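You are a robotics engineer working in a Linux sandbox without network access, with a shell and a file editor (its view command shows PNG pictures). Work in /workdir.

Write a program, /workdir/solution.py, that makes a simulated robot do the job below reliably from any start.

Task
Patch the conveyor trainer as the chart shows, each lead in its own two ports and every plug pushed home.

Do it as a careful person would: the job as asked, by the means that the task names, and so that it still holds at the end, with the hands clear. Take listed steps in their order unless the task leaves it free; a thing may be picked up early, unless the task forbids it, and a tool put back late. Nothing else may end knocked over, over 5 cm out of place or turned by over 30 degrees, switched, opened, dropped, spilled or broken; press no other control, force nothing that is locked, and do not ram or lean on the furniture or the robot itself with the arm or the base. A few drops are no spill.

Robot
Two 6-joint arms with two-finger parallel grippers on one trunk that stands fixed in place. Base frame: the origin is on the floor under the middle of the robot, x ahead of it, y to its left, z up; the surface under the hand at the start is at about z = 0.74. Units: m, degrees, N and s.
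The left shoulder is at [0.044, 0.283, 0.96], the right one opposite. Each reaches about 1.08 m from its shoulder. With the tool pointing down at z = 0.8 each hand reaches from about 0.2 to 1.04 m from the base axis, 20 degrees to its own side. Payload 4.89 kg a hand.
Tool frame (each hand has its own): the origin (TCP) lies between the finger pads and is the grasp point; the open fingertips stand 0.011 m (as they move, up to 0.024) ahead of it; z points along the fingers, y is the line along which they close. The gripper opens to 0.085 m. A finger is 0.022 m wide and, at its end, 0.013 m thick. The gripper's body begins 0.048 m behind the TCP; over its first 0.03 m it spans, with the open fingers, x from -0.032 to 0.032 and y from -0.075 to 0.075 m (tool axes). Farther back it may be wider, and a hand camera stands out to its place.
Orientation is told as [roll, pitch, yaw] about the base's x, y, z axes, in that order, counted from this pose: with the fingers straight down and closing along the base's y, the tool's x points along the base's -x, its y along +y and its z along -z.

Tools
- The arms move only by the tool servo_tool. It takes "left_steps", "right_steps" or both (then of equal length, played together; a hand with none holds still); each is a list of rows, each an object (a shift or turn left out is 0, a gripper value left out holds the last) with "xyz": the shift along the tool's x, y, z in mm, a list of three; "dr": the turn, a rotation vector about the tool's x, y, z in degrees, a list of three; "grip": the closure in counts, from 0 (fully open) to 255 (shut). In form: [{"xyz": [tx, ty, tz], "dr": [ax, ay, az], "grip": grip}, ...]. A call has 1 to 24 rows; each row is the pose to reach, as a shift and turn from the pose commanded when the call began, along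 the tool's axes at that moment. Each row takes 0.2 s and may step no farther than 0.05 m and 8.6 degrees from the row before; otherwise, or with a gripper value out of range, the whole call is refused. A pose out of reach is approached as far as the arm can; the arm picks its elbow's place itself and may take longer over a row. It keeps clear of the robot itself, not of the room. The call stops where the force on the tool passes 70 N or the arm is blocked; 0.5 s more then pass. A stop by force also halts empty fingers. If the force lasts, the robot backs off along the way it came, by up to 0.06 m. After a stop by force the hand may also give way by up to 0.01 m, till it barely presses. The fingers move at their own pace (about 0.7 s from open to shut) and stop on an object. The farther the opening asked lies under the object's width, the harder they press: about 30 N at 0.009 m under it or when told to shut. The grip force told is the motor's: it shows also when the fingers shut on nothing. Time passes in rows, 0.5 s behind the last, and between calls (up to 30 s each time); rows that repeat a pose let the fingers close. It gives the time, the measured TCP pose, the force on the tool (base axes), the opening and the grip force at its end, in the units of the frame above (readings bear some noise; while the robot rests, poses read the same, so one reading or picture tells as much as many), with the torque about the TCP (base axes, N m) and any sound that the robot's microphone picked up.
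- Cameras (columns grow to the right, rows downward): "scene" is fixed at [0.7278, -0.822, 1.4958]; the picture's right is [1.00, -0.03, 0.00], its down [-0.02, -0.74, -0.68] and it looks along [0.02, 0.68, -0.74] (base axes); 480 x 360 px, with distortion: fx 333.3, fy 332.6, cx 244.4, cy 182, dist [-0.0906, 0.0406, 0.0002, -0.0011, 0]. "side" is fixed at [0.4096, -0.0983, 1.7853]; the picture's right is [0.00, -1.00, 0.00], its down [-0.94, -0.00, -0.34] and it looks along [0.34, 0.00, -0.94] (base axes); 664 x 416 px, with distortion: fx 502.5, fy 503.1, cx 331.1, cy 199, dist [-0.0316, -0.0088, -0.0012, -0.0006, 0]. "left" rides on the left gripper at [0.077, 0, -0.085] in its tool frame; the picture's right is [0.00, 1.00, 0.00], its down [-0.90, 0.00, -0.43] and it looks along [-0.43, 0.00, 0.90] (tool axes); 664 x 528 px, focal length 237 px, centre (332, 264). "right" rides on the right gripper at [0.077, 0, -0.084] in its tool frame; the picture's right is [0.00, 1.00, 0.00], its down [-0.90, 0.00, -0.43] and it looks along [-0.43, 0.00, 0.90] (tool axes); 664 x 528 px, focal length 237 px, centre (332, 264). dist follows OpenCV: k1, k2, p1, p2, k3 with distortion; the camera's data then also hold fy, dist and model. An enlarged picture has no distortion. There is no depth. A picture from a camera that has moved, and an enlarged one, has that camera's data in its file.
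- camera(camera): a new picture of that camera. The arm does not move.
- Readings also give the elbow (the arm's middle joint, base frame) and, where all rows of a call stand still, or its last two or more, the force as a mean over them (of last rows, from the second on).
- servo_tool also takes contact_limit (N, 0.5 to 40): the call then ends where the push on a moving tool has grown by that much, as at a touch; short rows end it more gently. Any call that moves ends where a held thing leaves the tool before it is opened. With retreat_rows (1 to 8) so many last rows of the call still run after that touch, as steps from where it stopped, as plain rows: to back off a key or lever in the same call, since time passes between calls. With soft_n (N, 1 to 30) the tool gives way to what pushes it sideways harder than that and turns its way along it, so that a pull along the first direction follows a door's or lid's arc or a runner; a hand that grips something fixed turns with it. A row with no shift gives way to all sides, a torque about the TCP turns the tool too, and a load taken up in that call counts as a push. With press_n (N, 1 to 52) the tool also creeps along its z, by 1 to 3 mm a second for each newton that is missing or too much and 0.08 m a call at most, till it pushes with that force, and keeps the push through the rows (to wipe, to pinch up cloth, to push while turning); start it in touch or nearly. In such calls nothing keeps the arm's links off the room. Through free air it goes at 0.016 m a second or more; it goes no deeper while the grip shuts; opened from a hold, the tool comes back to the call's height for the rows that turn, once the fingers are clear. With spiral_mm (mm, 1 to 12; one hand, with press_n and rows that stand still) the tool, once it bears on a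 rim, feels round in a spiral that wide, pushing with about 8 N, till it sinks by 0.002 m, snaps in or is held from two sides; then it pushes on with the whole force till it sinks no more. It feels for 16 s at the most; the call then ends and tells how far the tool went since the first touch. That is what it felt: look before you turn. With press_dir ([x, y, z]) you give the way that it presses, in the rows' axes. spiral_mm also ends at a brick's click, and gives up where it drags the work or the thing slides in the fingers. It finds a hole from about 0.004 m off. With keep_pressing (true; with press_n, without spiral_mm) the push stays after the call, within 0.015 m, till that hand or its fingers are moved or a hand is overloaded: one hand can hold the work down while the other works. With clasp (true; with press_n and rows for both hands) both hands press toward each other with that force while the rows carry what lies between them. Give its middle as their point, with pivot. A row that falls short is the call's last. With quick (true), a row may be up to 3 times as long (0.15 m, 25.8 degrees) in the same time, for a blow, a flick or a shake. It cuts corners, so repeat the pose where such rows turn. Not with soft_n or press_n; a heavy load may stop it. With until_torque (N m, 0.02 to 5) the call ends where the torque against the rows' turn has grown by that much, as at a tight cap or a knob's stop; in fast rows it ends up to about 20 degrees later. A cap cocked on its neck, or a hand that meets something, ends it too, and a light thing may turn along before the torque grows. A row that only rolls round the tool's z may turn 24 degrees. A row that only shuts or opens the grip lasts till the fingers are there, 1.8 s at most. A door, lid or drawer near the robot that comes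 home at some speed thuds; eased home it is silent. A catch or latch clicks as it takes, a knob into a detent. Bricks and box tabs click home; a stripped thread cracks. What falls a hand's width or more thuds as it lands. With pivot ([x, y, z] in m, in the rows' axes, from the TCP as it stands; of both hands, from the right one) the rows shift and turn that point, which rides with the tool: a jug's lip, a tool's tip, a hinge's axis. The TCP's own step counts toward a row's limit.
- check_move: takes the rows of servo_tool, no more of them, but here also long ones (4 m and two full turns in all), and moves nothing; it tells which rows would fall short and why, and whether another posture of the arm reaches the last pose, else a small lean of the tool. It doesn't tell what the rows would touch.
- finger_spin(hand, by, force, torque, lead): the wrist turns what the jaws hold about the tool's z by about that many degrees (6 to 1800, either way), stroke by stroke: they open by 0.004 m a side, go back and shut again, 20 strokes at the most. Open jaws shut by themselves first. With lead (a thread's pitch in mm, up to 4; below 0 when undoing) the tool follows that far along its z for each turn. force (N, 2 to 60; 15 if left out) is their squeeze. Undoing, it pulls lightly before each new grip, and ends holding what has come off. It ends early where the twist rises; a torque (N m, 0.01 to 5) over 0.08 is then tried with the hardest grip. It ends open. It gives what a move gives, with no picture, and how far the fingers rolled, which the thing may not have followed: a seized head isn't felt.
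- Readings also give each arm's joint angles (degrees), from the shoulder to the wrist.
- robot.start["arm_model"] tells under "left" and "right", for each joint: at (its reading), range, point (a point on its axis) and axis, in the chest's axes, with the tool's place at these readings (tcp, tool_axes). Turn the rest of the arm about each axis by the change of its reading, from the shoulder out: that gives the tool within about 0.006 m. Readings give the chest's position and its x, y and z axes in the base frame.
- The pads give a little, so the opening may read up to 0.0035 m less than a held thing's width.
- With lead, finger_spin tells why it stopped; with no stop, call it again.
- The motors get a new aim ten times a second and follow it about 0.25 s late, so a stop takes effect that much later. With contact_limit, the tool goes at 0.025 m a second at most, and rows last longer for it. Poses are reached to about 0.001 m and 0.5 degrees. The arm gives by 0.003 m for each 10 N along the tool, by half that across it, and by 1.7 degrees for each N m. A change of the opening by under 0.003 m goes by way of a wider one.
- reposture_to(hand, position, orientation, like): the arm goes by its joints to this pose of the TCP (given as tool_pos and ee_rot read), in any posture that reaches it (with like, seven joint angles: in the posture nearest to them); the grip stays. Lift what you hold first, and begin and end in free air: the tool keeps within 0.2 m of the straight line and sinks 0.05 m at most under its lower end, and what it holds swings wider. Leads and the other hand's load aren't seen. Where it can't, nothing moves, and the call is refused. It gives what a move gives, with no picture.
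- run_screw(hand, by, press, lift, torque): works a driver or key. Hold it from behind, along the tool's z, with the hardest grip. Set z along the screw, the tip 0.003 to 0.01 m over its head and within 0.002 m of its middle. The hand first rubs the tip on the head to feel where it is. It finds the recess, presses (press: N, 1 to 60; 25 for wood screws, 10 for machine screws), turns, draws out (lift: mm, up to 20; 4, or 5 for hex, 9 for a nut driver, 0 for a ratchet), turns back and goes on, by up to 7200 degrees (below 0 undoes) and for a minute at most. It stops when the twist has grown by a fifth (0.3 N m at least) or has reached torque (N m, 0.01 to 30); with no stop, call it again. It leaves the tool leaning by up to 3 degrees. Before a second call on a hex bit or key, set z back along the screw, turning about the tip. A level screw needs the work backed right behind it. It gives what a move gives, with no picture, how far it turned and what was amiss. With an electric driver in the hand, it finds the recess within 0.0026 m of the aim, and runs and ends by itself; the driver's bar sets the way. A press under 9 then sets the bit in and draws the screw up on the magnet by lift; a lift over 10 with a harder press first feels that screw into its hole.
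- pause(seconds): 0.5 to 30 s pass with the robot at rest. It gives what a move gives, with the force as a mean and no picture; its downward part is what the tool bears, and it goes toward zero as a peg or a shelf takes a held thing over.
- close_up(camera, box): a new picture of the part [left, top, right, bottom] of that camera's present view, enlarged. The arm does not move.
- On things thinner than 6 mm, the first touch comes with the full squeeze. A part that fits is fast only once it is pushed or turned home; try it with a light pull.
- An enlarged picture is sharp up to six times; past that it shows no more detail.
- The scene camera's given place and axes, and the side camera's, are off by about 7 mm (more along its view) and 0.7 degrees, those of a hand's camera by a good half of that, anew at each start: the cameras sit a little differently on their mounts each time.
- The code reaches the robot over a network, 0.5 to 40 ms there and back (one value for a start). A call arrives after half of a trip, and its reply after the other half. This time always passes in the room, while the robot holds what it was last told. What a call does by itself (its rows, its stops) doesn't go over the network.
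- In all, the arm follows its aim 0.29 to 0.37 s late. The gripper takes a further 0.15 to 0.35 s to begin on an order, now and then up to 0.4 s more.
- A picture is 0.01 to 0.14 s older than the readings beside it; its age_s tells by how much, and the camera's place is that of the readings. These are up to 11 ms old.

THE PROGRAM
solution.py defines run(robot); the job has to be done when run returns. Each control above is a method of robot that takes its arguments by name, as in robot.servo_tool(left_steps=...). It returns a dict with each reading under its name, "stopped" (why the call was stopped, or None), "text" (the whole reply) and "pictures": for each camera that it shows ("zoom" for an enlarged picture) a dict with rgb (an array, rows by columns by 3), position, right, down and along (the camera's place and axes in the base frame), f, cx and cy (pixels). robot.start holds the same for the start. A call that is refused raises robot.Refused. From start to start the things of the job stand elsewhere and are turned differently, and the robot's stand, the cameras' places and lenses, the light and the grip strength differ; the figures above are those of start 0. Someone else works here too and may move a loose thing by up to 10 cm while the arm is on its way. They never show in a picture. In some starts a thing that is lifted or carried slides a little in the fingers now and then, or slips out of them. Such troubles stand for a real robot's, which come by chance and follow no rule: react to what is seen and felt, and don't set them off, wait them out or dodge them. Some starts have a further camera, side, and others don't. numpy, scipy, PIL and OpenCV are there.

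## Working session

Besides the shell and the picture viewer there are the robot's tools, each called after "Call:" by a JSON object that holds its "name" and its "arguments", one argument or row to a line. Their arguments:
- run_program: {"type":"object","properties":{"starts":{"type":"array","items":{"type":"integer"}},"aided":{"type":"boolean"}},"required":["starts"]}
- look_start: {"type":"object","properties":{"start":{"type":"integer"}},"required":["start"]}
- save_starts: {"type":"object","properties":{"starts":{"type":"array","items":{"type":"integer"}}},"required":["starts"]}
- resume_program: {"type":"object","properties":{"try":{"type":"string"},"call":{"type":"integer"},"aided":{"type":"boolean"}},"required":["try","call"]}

Start 0 reads:
t: 0.0
left_tool_pos: [0.6214, 0.2192, 1.0392]
left_ee_rot: [0.0, -0.1, 0.0]
left_wrist_force: [-0.1, -0.1, -0.6]
left_moment: [-0.01, 0.0, 0.0]
left_gripper_width: 0.0854
left_finger_force: 0.1
left_joint angles: [6.7, 13.6, 0.0, 89.9, 103.5, 90.0, 6.7]
left_elbow: [0.1572, 0.3997, 1.3741]
right_tool_pos: [0.6776, -0.3657, 1.0856]
right_ee_rot: [-0.1, 0.0, 0.1]
right_wrist_force: [0.8, -0.6, 0.4]
right_moment: [-0.02, 0.01, -0.02]
right_gripper_width: 0.0854
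right_finger_force: 0.1
right_joint angles: [-7.5, 15.8, 0.0, 80.3, 96.1, 90.1, -7.5]
right_elbow: [0.1767, -0.429, 1.3695]
chest position: [-0.0, -0.0002, 0.9607]
chest axes: [[1.0, 0.0004, 0.0], [-0.0004, 1.0, 0.0], [0.0, 0.0, 1.0]]
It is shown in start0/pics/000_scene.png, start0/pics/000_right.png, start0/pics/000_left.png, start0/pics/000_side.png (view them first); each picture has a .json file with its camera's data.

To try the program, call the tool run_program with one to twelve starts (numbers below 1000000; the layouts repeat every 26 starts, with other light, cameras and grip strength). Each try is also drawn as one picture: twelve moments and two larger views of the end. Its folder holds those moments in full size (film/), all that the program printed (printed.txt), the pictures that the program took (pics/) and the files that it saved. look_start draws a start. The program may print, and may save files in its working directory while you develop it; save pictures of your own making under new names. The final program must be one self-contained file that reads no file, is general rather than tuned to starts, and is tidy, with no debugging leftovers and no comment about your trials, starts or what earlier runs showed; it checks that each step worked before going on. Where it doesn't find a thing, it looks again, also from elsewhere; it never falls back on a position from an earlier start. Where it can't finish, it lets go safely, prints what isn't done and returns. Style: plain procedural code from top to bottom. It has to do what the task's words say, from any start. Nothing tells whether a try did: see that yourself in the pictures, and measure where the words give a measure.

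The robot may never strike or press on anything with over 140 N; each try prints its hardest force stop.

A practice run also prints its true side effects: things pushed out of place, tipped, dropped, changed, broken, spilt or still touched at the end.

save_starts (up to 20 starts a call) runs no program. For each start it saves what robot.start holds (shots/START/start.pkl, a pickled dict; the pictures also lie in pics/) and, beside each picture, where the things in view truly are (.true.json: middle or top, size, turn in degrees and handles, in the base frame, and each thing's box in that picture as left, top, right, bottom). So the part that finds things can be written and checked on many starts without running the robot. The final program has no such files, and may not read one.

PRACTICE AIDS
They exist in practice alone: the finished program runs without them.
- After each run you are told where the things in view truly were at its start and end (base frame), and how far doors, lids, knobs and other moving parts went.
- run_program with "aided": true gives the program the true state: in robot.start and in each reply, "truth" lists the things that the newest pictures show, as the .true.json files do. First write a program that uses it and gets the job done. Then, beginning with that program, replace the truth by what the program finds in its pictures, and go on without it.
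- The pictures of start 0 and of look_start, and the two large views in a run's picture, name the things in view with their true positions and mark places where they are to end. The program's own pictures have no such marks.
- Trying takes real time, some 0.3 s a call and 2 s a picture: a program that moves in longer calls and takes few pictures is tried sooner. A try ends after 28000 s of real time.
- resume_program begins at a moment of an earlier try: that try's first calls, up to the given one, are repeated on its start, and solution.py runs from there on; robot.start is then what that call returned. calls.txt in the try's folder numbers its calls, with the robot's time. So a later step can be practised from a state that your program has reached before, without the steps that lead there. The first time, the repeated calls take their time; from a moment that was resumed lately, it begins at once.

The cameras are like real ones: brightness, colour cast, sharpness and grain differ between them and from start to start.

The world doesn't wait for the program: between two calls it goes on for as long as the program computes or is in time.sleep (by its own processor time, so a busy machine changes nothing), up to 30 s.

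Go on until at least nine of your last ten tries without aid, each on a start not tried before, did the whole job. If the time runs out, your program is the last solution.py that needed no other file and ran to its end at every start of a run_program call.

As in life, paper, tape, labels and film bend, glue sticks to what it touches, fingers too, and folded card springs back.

```bash
cd /workdir; ls -laR . | head -50; cat start0/pics/*.json; nproc; free -g; python3 -V
```

```text
.:
total 16
drwxr-xr-x  4 agent agent 4096 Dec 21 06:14 .
drwxr-xr-x 22 root  root  4096 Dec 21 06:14 ..
drwxr-xr-x  2 agent agent 4096 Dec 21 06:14 pics
drwxr-xr-x  3 agent agent 4096 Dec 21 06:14 start0

./pics:
total 8
drwxr-xr-x 2 agent agent 4096 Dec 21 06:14 .
drwxr-xr-x 4 agent agent 4096 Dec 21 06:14 ..

./start0:
total 12
drwxr-xr-x 3 agent agent 4096 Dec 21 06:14 .
drwxr-xr-x 4 agent agent 4096 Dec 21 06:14 ..
drwxr-xr-x 2 agent agent 4096 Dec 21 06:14 pics

./start0/pics:
total 1412
drwxr-xr-x 2 agent agent   4096 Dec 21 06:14 .
drwxr-xr-x 3 agent agent   4096 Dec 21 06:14 ..
-rw-r--r-- 1 agent agent    190 Jan  1  1970 000_left.json
-rw-r--r-- 1 agent agent 414777 Jan  1  1970 000_left.png
-rw-r--r-- 1 agent agent    196 Jan  1  1970 000_right.json
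-rw-r--r-- 1 agent agent 428196 Jan  1  1970 000_right.png
-rw-r--r-- 1 agent agent    276 Jan  1  1970 000_scene.json
-rw-r--r-- 1 agent agent 235893 Jan  1  1970 000_scene.png
-rw-r--r-- 1 agent agent    274 Jan  1  1970 000_side.json
-rw-r--r-- 1 agent agent 332619 Jan  1  1970 000_side.png
{"position": [0.545, 0.219, 1.1225], "right": [0.0, 1.0, 0.0004], "down": [0.9026, -0.0002, 0.4305], "along": [0.4305, 0.0004, -0.9026], "f": 237.0, "cx": 332.0, "cy": 264.0, "age_s": 0.084}{"position": [0.6016, -0.3683, 1.1708], "right": [-0.0003, 1.0, -0.003], "down": [0.9023, 0.0016, 0.4309], "along": [0.4309, -0.0026, -0.9023], "f": 237.0, "cx": 332.0, "cy": 264.0, "age_s": 0.11}{"position": [0.7278, -0.822, 1.4958], "right": [0.9997, -0.0259, 0.0], "down": [-0.0191, -0.736, -0.6767], "along": [0.0175, 0.6765, -0.7362], "f": 333.3, "cx": 244.4, "cy": 182.0, "fy": 332.6, "dist": [-0.0906, 0.0406, 0.0002, -0.0011, 0], "model": "radial", "age_s": 0.111}{"position": [0.4096, -0.0983, 1.7853], "right": [0.0001, -1.0, 0.0], "down": [-0.9398, -0.0001, -0.3417], "along": [0.3417, 0.0, -0.9398], "f": 502.5, "cx": 331.1, "cy": 199.0, "fy": 503.1, "dist": [-0.0316, -0.0088, -0.0012, -0.0006, 0], "model": "radial", "age_s": 0.111}2
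               total        used        free      shared  buff/cache   available
Mem:               3           0           3           0           0           3
Swap:              0           0           0
Python 3.13.15
```

View /workdir/start0/pics/000_scene.png

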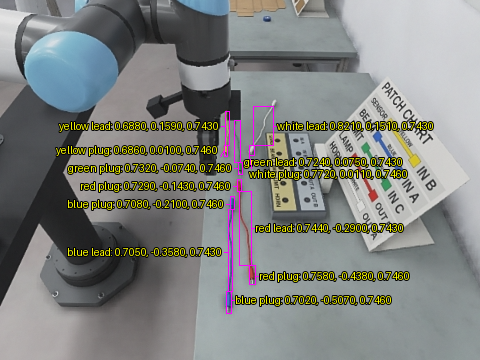

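View /workdir/start0/pics/000_right.png

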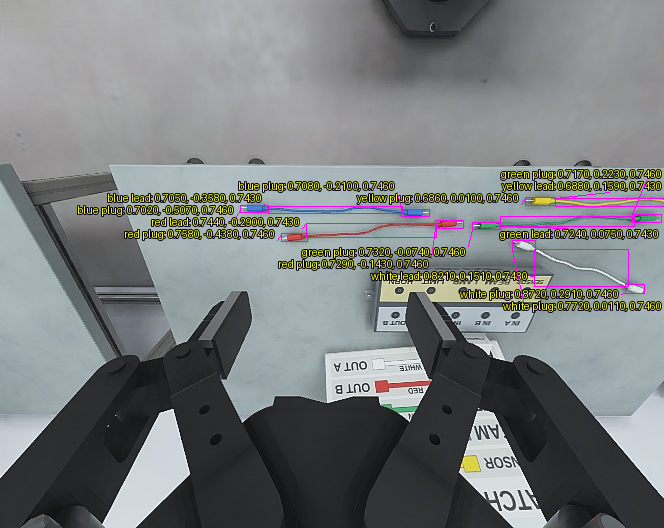

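View /workdir/start0/pics/000_left.png

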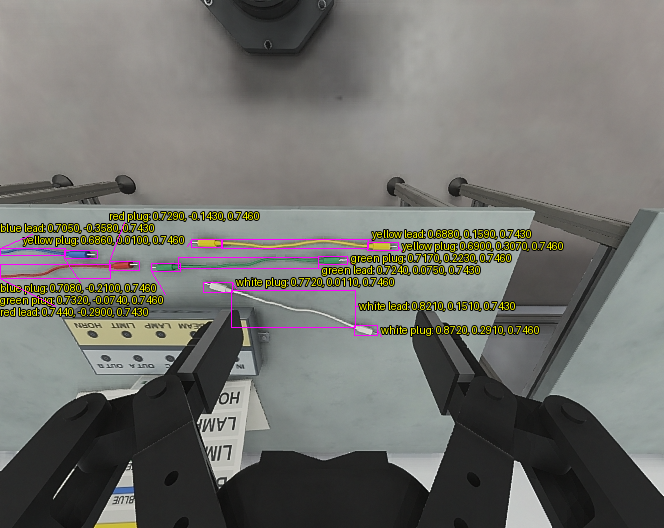

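View /workdir/start0/pics/000_side.png

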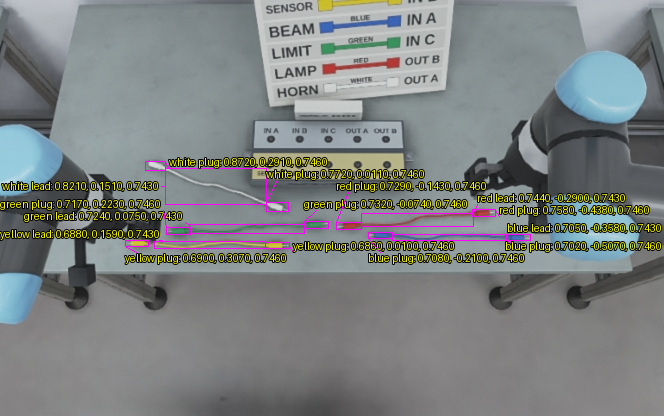

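Call:
{"name": "save_starts", "arguments": {
  "starts": [0,1,2,3,4,5,6,7,8,9,10,11,12,13,14,15,16,17,18,19]
}}

```text
shots/0: start.pkl, pics/000_scene.true.json, pics/000_right.true.json, pics/000_left.true.json, pics/000_side.true.json
shots/1: start.pkl, pics/000_scene.true.json, pics/000_right.true.json, pics/000_left.true.json, pics/000_side.true.json
shots/2: start.pkl, pics/000_scene.true.json, pics/000_right.true.json, pics/000_left.true.json, pics/000_side.true.json
shots/3: start.pkl, pics/000_scene.true.json, pics/000_right.true.json, pics/000_left.true.json, pics/000_side.true.json
shots/4: start.pkl, pics/000_scene.true.json, pics/000_right.true.json, pics/000_left.true.json, pics/000_side.true.json
shots/5: start.pkl, pics/000_scene.true.json, pics/000_right.true.json, pics/000_left.true.json, pics/000_side.true.json
shots/6: start.pkl, pics/000_scene.true.json, pics/000_right.true.json, pics/000_left.true.json, pics/000_side.true.json
shots/7: start.pkl, pics/000_scene.true.json, pics/000_right.true.json, pics/000_left.true.json, pics/000_side.true.json
shots/8: start.pkl, pics/000_scene.true.json, pics/000_right.true.json, pics/000_left.true.json, pics/000_side.true.json
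shots/9: start.pkl, pics/000_scene.true.json, pics/000_right.true.json, pics/000_left.true.json, pics/000_side.true.json
shots/10: start.pkl, pics/000_scene.true.json, pics/000_right.true.json, pics/000_left.true.json, pics/000_side.true.json
shots/11: start.pkl, pics/000_scene.true.json, pics/000_right.true.json, pics/000_left.true.json, pics/000_side.true.json
shots/12: start.pkl, pics/000_scene.true.json, pics/000_right.true.json, pics/000_left.true.json, pics/000_side.true.json
shots/13: start.pkl, pics/000_scene.true.json, pics/000_right.true.json, pics/000_left.true.json, pics/000_side.true.json
shots/14: start.pkl, pics/000_scene.true.json, pics/000_right.true.json, pics/000_left.true.json, pics/000_side.true.json
shots/15: start.pkl, pics/000_scene.true.json, pics/000_right.true.json, pics/000_left.true.json, pics/000_side.true.json
shots/16: start.pkl, pics/000_scene.true.json, pics/000_right.true.json, pics/000_left.true.json, pics/000_side.true.json
shots/17: start.pkl, pics/000_scene.true.json, pics/000_right.true.json, pics/000_left.true.json, pics/000_side.true.json
shots/18: start.pkl, pics/000_scene.true.json, pics/000_right.true.json, pics/000_left.true.json, pics/000_side.true.json
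shots/19: start.pkl, pics/000_scene.true.json, pics/000_right.true.json, pics/000_left.true.json, pics/000_side.true.json
```

Call:
{"name": "save_starts", "arguments": {
  "starts": [20,21,22,23,24,25,26,27,28,29,30,31]
}}

```text
shots/20: start.pkl, pics/000_scene.true.json, pics/000_right.true.json, pics/000_left.true.json, pics/000_side.true.json
shots/21: start.pkl, pics/000_scene.true.json, pics/000_right.true.json, pics/000_left.true.json, pics/000_side.true.json
shots/22: start.pkl, pics/000_scene.true.json, pics/000_right.true.json, pics/000_left.true.json, pics/000_side.true.json
shots/23: start.pkl, pics/000_scene.true.json, pics/000_right.true.json, pics/000_left.true.json, pics/000_side.true.json
shots/24: start.pkl, pics/000_scene.true.json, pics/000_right.true.json, pics/000_left.true.json, pics/000_side.true.json
shots/25: start.pkl, pics/000_scene.true.json, pics/000_right.true.json, pics/000_left.true.json, pics/000_side.true.json
shots/26: start.pkl, pics/000_scene.true.json, pics/000_right.true.json, pics/000_left.true.json, pics/000_side.true.json
shots/27: start.pkl, pics/000_scene.true.json, pics/000_right.true.json, pics/000_left.true.json, pics/000_side.true.json
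shots/28: start.pkl, pics/000_scene.true.json, pics/000_right.true.json, pics/000_left.true.json, pics/000_side.true.json
shots/29: start.pkl, pics/000_scene.true.json, pics/000_right.true.json, pics/000_left.true.json, pics/000_side.true.json
shots/30: start.pkl, pics/000_scene.true.json, pics/000_right.true.json, pics/000_left.true.json, pics/000_side.true.json
shots/31: start.pkl, pics/000_scene.true.json, pics/000_right.true.json, pics/000_left.true.json, pics/000_side.true.json
```

```bash
cd /workdir; ls shots/0 shots/0/pics; cat shots/0/pics/000_side.true.json; echo; python3 -c "
import pickle
d=pickle.load(open('shots/0/start.pkl','rb'))
for k,v in d.items():
    if k=='pictures':
        for c,p in v.items(): print(c,{a:(b.shape if hasattr(b,'shape') else b) for a,b in p.items()})
    else: print(k,v)
"; python3 -c "import cv2,scipy,PIL,numpy;print(cv2.__version__,scipy.__version__,PIL.__version__,numpy.__version__)"; pip list 2>/dev/null; fc-list | head
```

```text
shots/0:
pics
start.pkl

shots/0/pics:
000_left.json
000_left.png
000_left.true.json
000_right.json
000_right.png
000_right.true.json
000_scene.json
000_scene.png
000_scene.true.json
000_side.json
000_side.png
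000_side.true.json
{"time_s": 0.0, "things": [{"name": "yellow lead", "centre": [0.688, 0.159, 0.743], "corners": [[0.689, 0.284, 0.746], [0.686, 0.034, 0.746], [0.686, 0.034, 0.746], [0.689, 0.284, 0.746]], "top_z": 0.746, "box": [154, 241, 265, 248]}, {"name": "yellow plug", "centre": [0.69, 0.307, 0.746], "size": [0.012, 0.012, 0.051], "yaw": 180.0, "tilt": 90, "foot_top_z": [0.74, 0.752], "box": [125, 240, 148, 246]}, {"name": "yellow plug", "centre": [0.686, 0.01, 0.746], "size": [0.012, 0.012, 0.051], "yaw": 180.0, "tilt": 90, "foot_top_z": [0.74, 0.752], "box": [265, 242, 289, 248]}, {"name": "blue lead", "centre": [0.705, -0.358, 0.743], "corners": [[0.708, -0.233, 0.746], [0.703, -0.483, 0.746], [0.703, -0.483, 0.746], [0.708, -0.233, 0.746]], "top_z": 0.746, "box": [392, 234, 507, 240]}, {"name": "blue plug", "centre": [0.708, -0.21, 0.746], "size": [0.012, 0.012, 0.051], "yaw": 179.0, "tilt": 90, "foot_top_z": [0.74, 0.752], "box": [368, 232, 392, 238]}, {"name": "blue plug", "centre": [0.702, -0.507, 0.746], "size": [0.012, 0.012, 0.051], "yaw": 179.0, "tilt": 90, "foot_top_z": [0.74, 0.752], "box": [506, 234, 530, 240]}, {"name": "green lead", "centre": [0.724, 0.075, 0.743], "corners": [[0.718, 0.2, 0.746], [0.731, -0.05, 0.746], [0.731, -0.05, 0.746], [0.718, 0.2, 0.746]], "top_z": 0.746, "box": [189, 224, 304, 233]}, {"name": "green plug", "centre": [0.717, 0.223, 0.746], "size": [0.012, 0.012, 0.051], "yaw": -176.0, "tilt": 90, "foot_top_z": [0.74, 0.752], "box": [166, 227, 190, 234]}, {"name": "green plug", "centre": [0.732, -0.074, 0.746], "size": [0.012, 0.012, 0.051], "yaw": -176.0, "tilt": 90, "foot_top_z": [0.74, 0.752], "box": [304, 221, 328, 228]}, {"name": "red lead", "centre": [0.744, -0.29, 0.743], "corners": [[0.731, -0.166, 0.746], [0.756, -0.415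, 0.746], [0.756, -0.415, 0.746], [0.731, -0.166, 0.746]], "top_z": 0.746, "box": [361, 213, 473, 226]}, {"name": "red plug", "centre": [0.729, -0.143, 0.746], "size": [0.012, 0.012, 0.051], "yaw": -174.0, "tilt": 90, "foot_top_z": [0.74, 0.752], "box": [336, 222, 361, 229]}, {"name": "red plug", "centre": [0.758, -0.438, 0.746], "size": [0.012, 0.012, 0.051], "yaw": -174.0, "tilt": 90, "foot_top_z": [0.74, 0.752], "box": [472, 209, 495, 216]}, {"name": "white lead", "centre": [0.821, 0.151, 0.743], "corners": [[0.779, 0.034, 0.746], [0.779, 0.034, 0.746], [0.864, 0.269, 0.746], [0.864, 0.269, 0.746]], "top_z": 0.746, "box": [165, 168, 266, 204]}, {"name": "white plug", "centre": [0.872, 0.291, 0.746], "size": [0.012, 0.012, 0.051], "yaw": 161.0, "tilt": 90, "foot_top_z": [0.74, 0.752], "box": [145, 161, 165, 170]}, {"name": "white plug", "centre": [0.772, 0.011, 0.746], "size": [0.012, 0.012, 0.051], "yaw": 161.0, "tilt": 90, "foot_top_z": [0.74, 0.752], "box": [266, 202, 288, 211]}]}
stopped None
text t: 0.0
left_tool_pos: [0.6214, 0.2192, 1.0392]
left_ee_rot: [0.0, -0.1, 0.0]
left_wrist_force: [-0.1, -0.1, -0.6]
left_moment: [-0.01, 0.0, 0.0]
left_gripper_width: 0.0854
left_finger_force: 0.1
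left_joint angles: [6.7, 13.6, 0.0, 89.9, 103.5, 90.0, 6.7]
left_elbow: [0.1572, 0.3997, 1.3741]
right_tool_pos: [0.6776, -0.3657, 1.0856]
right_ee_rot: [-0.1, 0.0, 0.1]
right_wrist_force: [0.8, -0.6, 0.4]
right_moment: [-0.02, 0.01, -0.02]
right_gripper_width: 0.0854
right_finger_force: 0.1
right_joint angles: [-7.5, 15.8, 0.0, 80.3, 96.1, 90.1, -7.5]
right_elbow: [0.1767, -0.429, 1.3695]
chest position: [-0.0, -0.0002, 0.9607]
chest axes: [[1.0, 0.0004, 0.0], [-0.0004, 1.0, 0.0], [0.0, 0.0, 1.0]]
t 0.0
left_tool_pos [0.6214, 0.2192, 1.0392]
left_ee_rot [0.0, -0.1, 0.0]
left_wrist_force [-0.1, -0.1, -0.6]
left_moment [-0.01, 0.0, 0.0]
left_gripper_width 0.0854
left_finger_force 0.1
left_joint angles [6.7, 13.6, 0.0, 89.9, 103.5, 90.0, 6.7]
left_elbow [0.1572, 0.3997, 1.3741]
right_tool_pos [0.6776, -0.3657, 1.0856]
right_ee_rot [-0.1, 0.0, 0.1]
right_wrist_force [0.8, -0.6, 0.4]
right_moment [-0.02, 0.01, -0.02]
right_gripper_width 0.0854
right_finger_force 0.1
right_joint angles [-7.5, 15.8, 0.0, 80.3, 96.1, 90.1, -7.5]
right_elbow [0.1767, -0.429, 1.3695]
chest position [-0.0, -0.0002, 0.9607]
chest axes [[1.0, 0.0004, 0.0], [-0.0004, 1.0, 0.0], [0.0, 0.0, 1.0]]
scene {'position': (3,), 'right': (3,), 'down': (3,), 'along': (3,), 'f': 333.3, 'cx': 244.4, 'cy': 182.0, 'fy': 332.6, 'dist': (5,), 'model': 'radial', 'age_s': 0.111, 'rgb': (360, 480, 3)}
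right {'position': (3,), 'right': (3,), 'down': (3,), 'along': (3,), 'f': 237.0, 'cx': 332.0, 'cy': 264.0, 'age_s': 0.11, 'rgb': (528, 664, 3)}
left {'position': (3,), 'right': (3,), 'down': (3,), 'along': (3,), 'f': 237.0, 'cx': 332.0, 'cy': 264.0, 'age_s': 0.084, 'rgb': (528, 664, 3)}
side {'position': (3,), 'right': (3,), 'down': (3,), 'along': (3,), 'f': 502.5, 'cx': 331.1, 'cy': 199.0, 'fy': 503.1, 'dist': (5,), 'model': 'radial', 'age_s': 0.111, 'rgb': (416, 664, 3)}
4.12.0 1.16.1 12.3.0 2.3.5bash: fc-list: command not found
```

```bash
cd /workdir; mkdir -p tmp; cat > tmp/mont.py <<'E'
import pickle,cv2,numpy as np
for k in range(0,26,9):
    ims=[]
    for s in range(k,k+9):
        d=pickle.load(open(f'shots/{s}/start.pkl','rb'))
        im=d['pictures']['side']['rgb'][:,:,::-1].copy()
        im=cv2.resize(im,(664,416))
        cv2.putText(im,str(s),(5,400),0,1,(0,0,255),2)
        ims.append(im)
    cv2.imwrite(f'tmp/side{k}.png',np.vstack([np.hstack(ims[i:i+3]) for i in (0,3,6)]))
E
python3 tmp/mont.py
```

```text
(no output)
```

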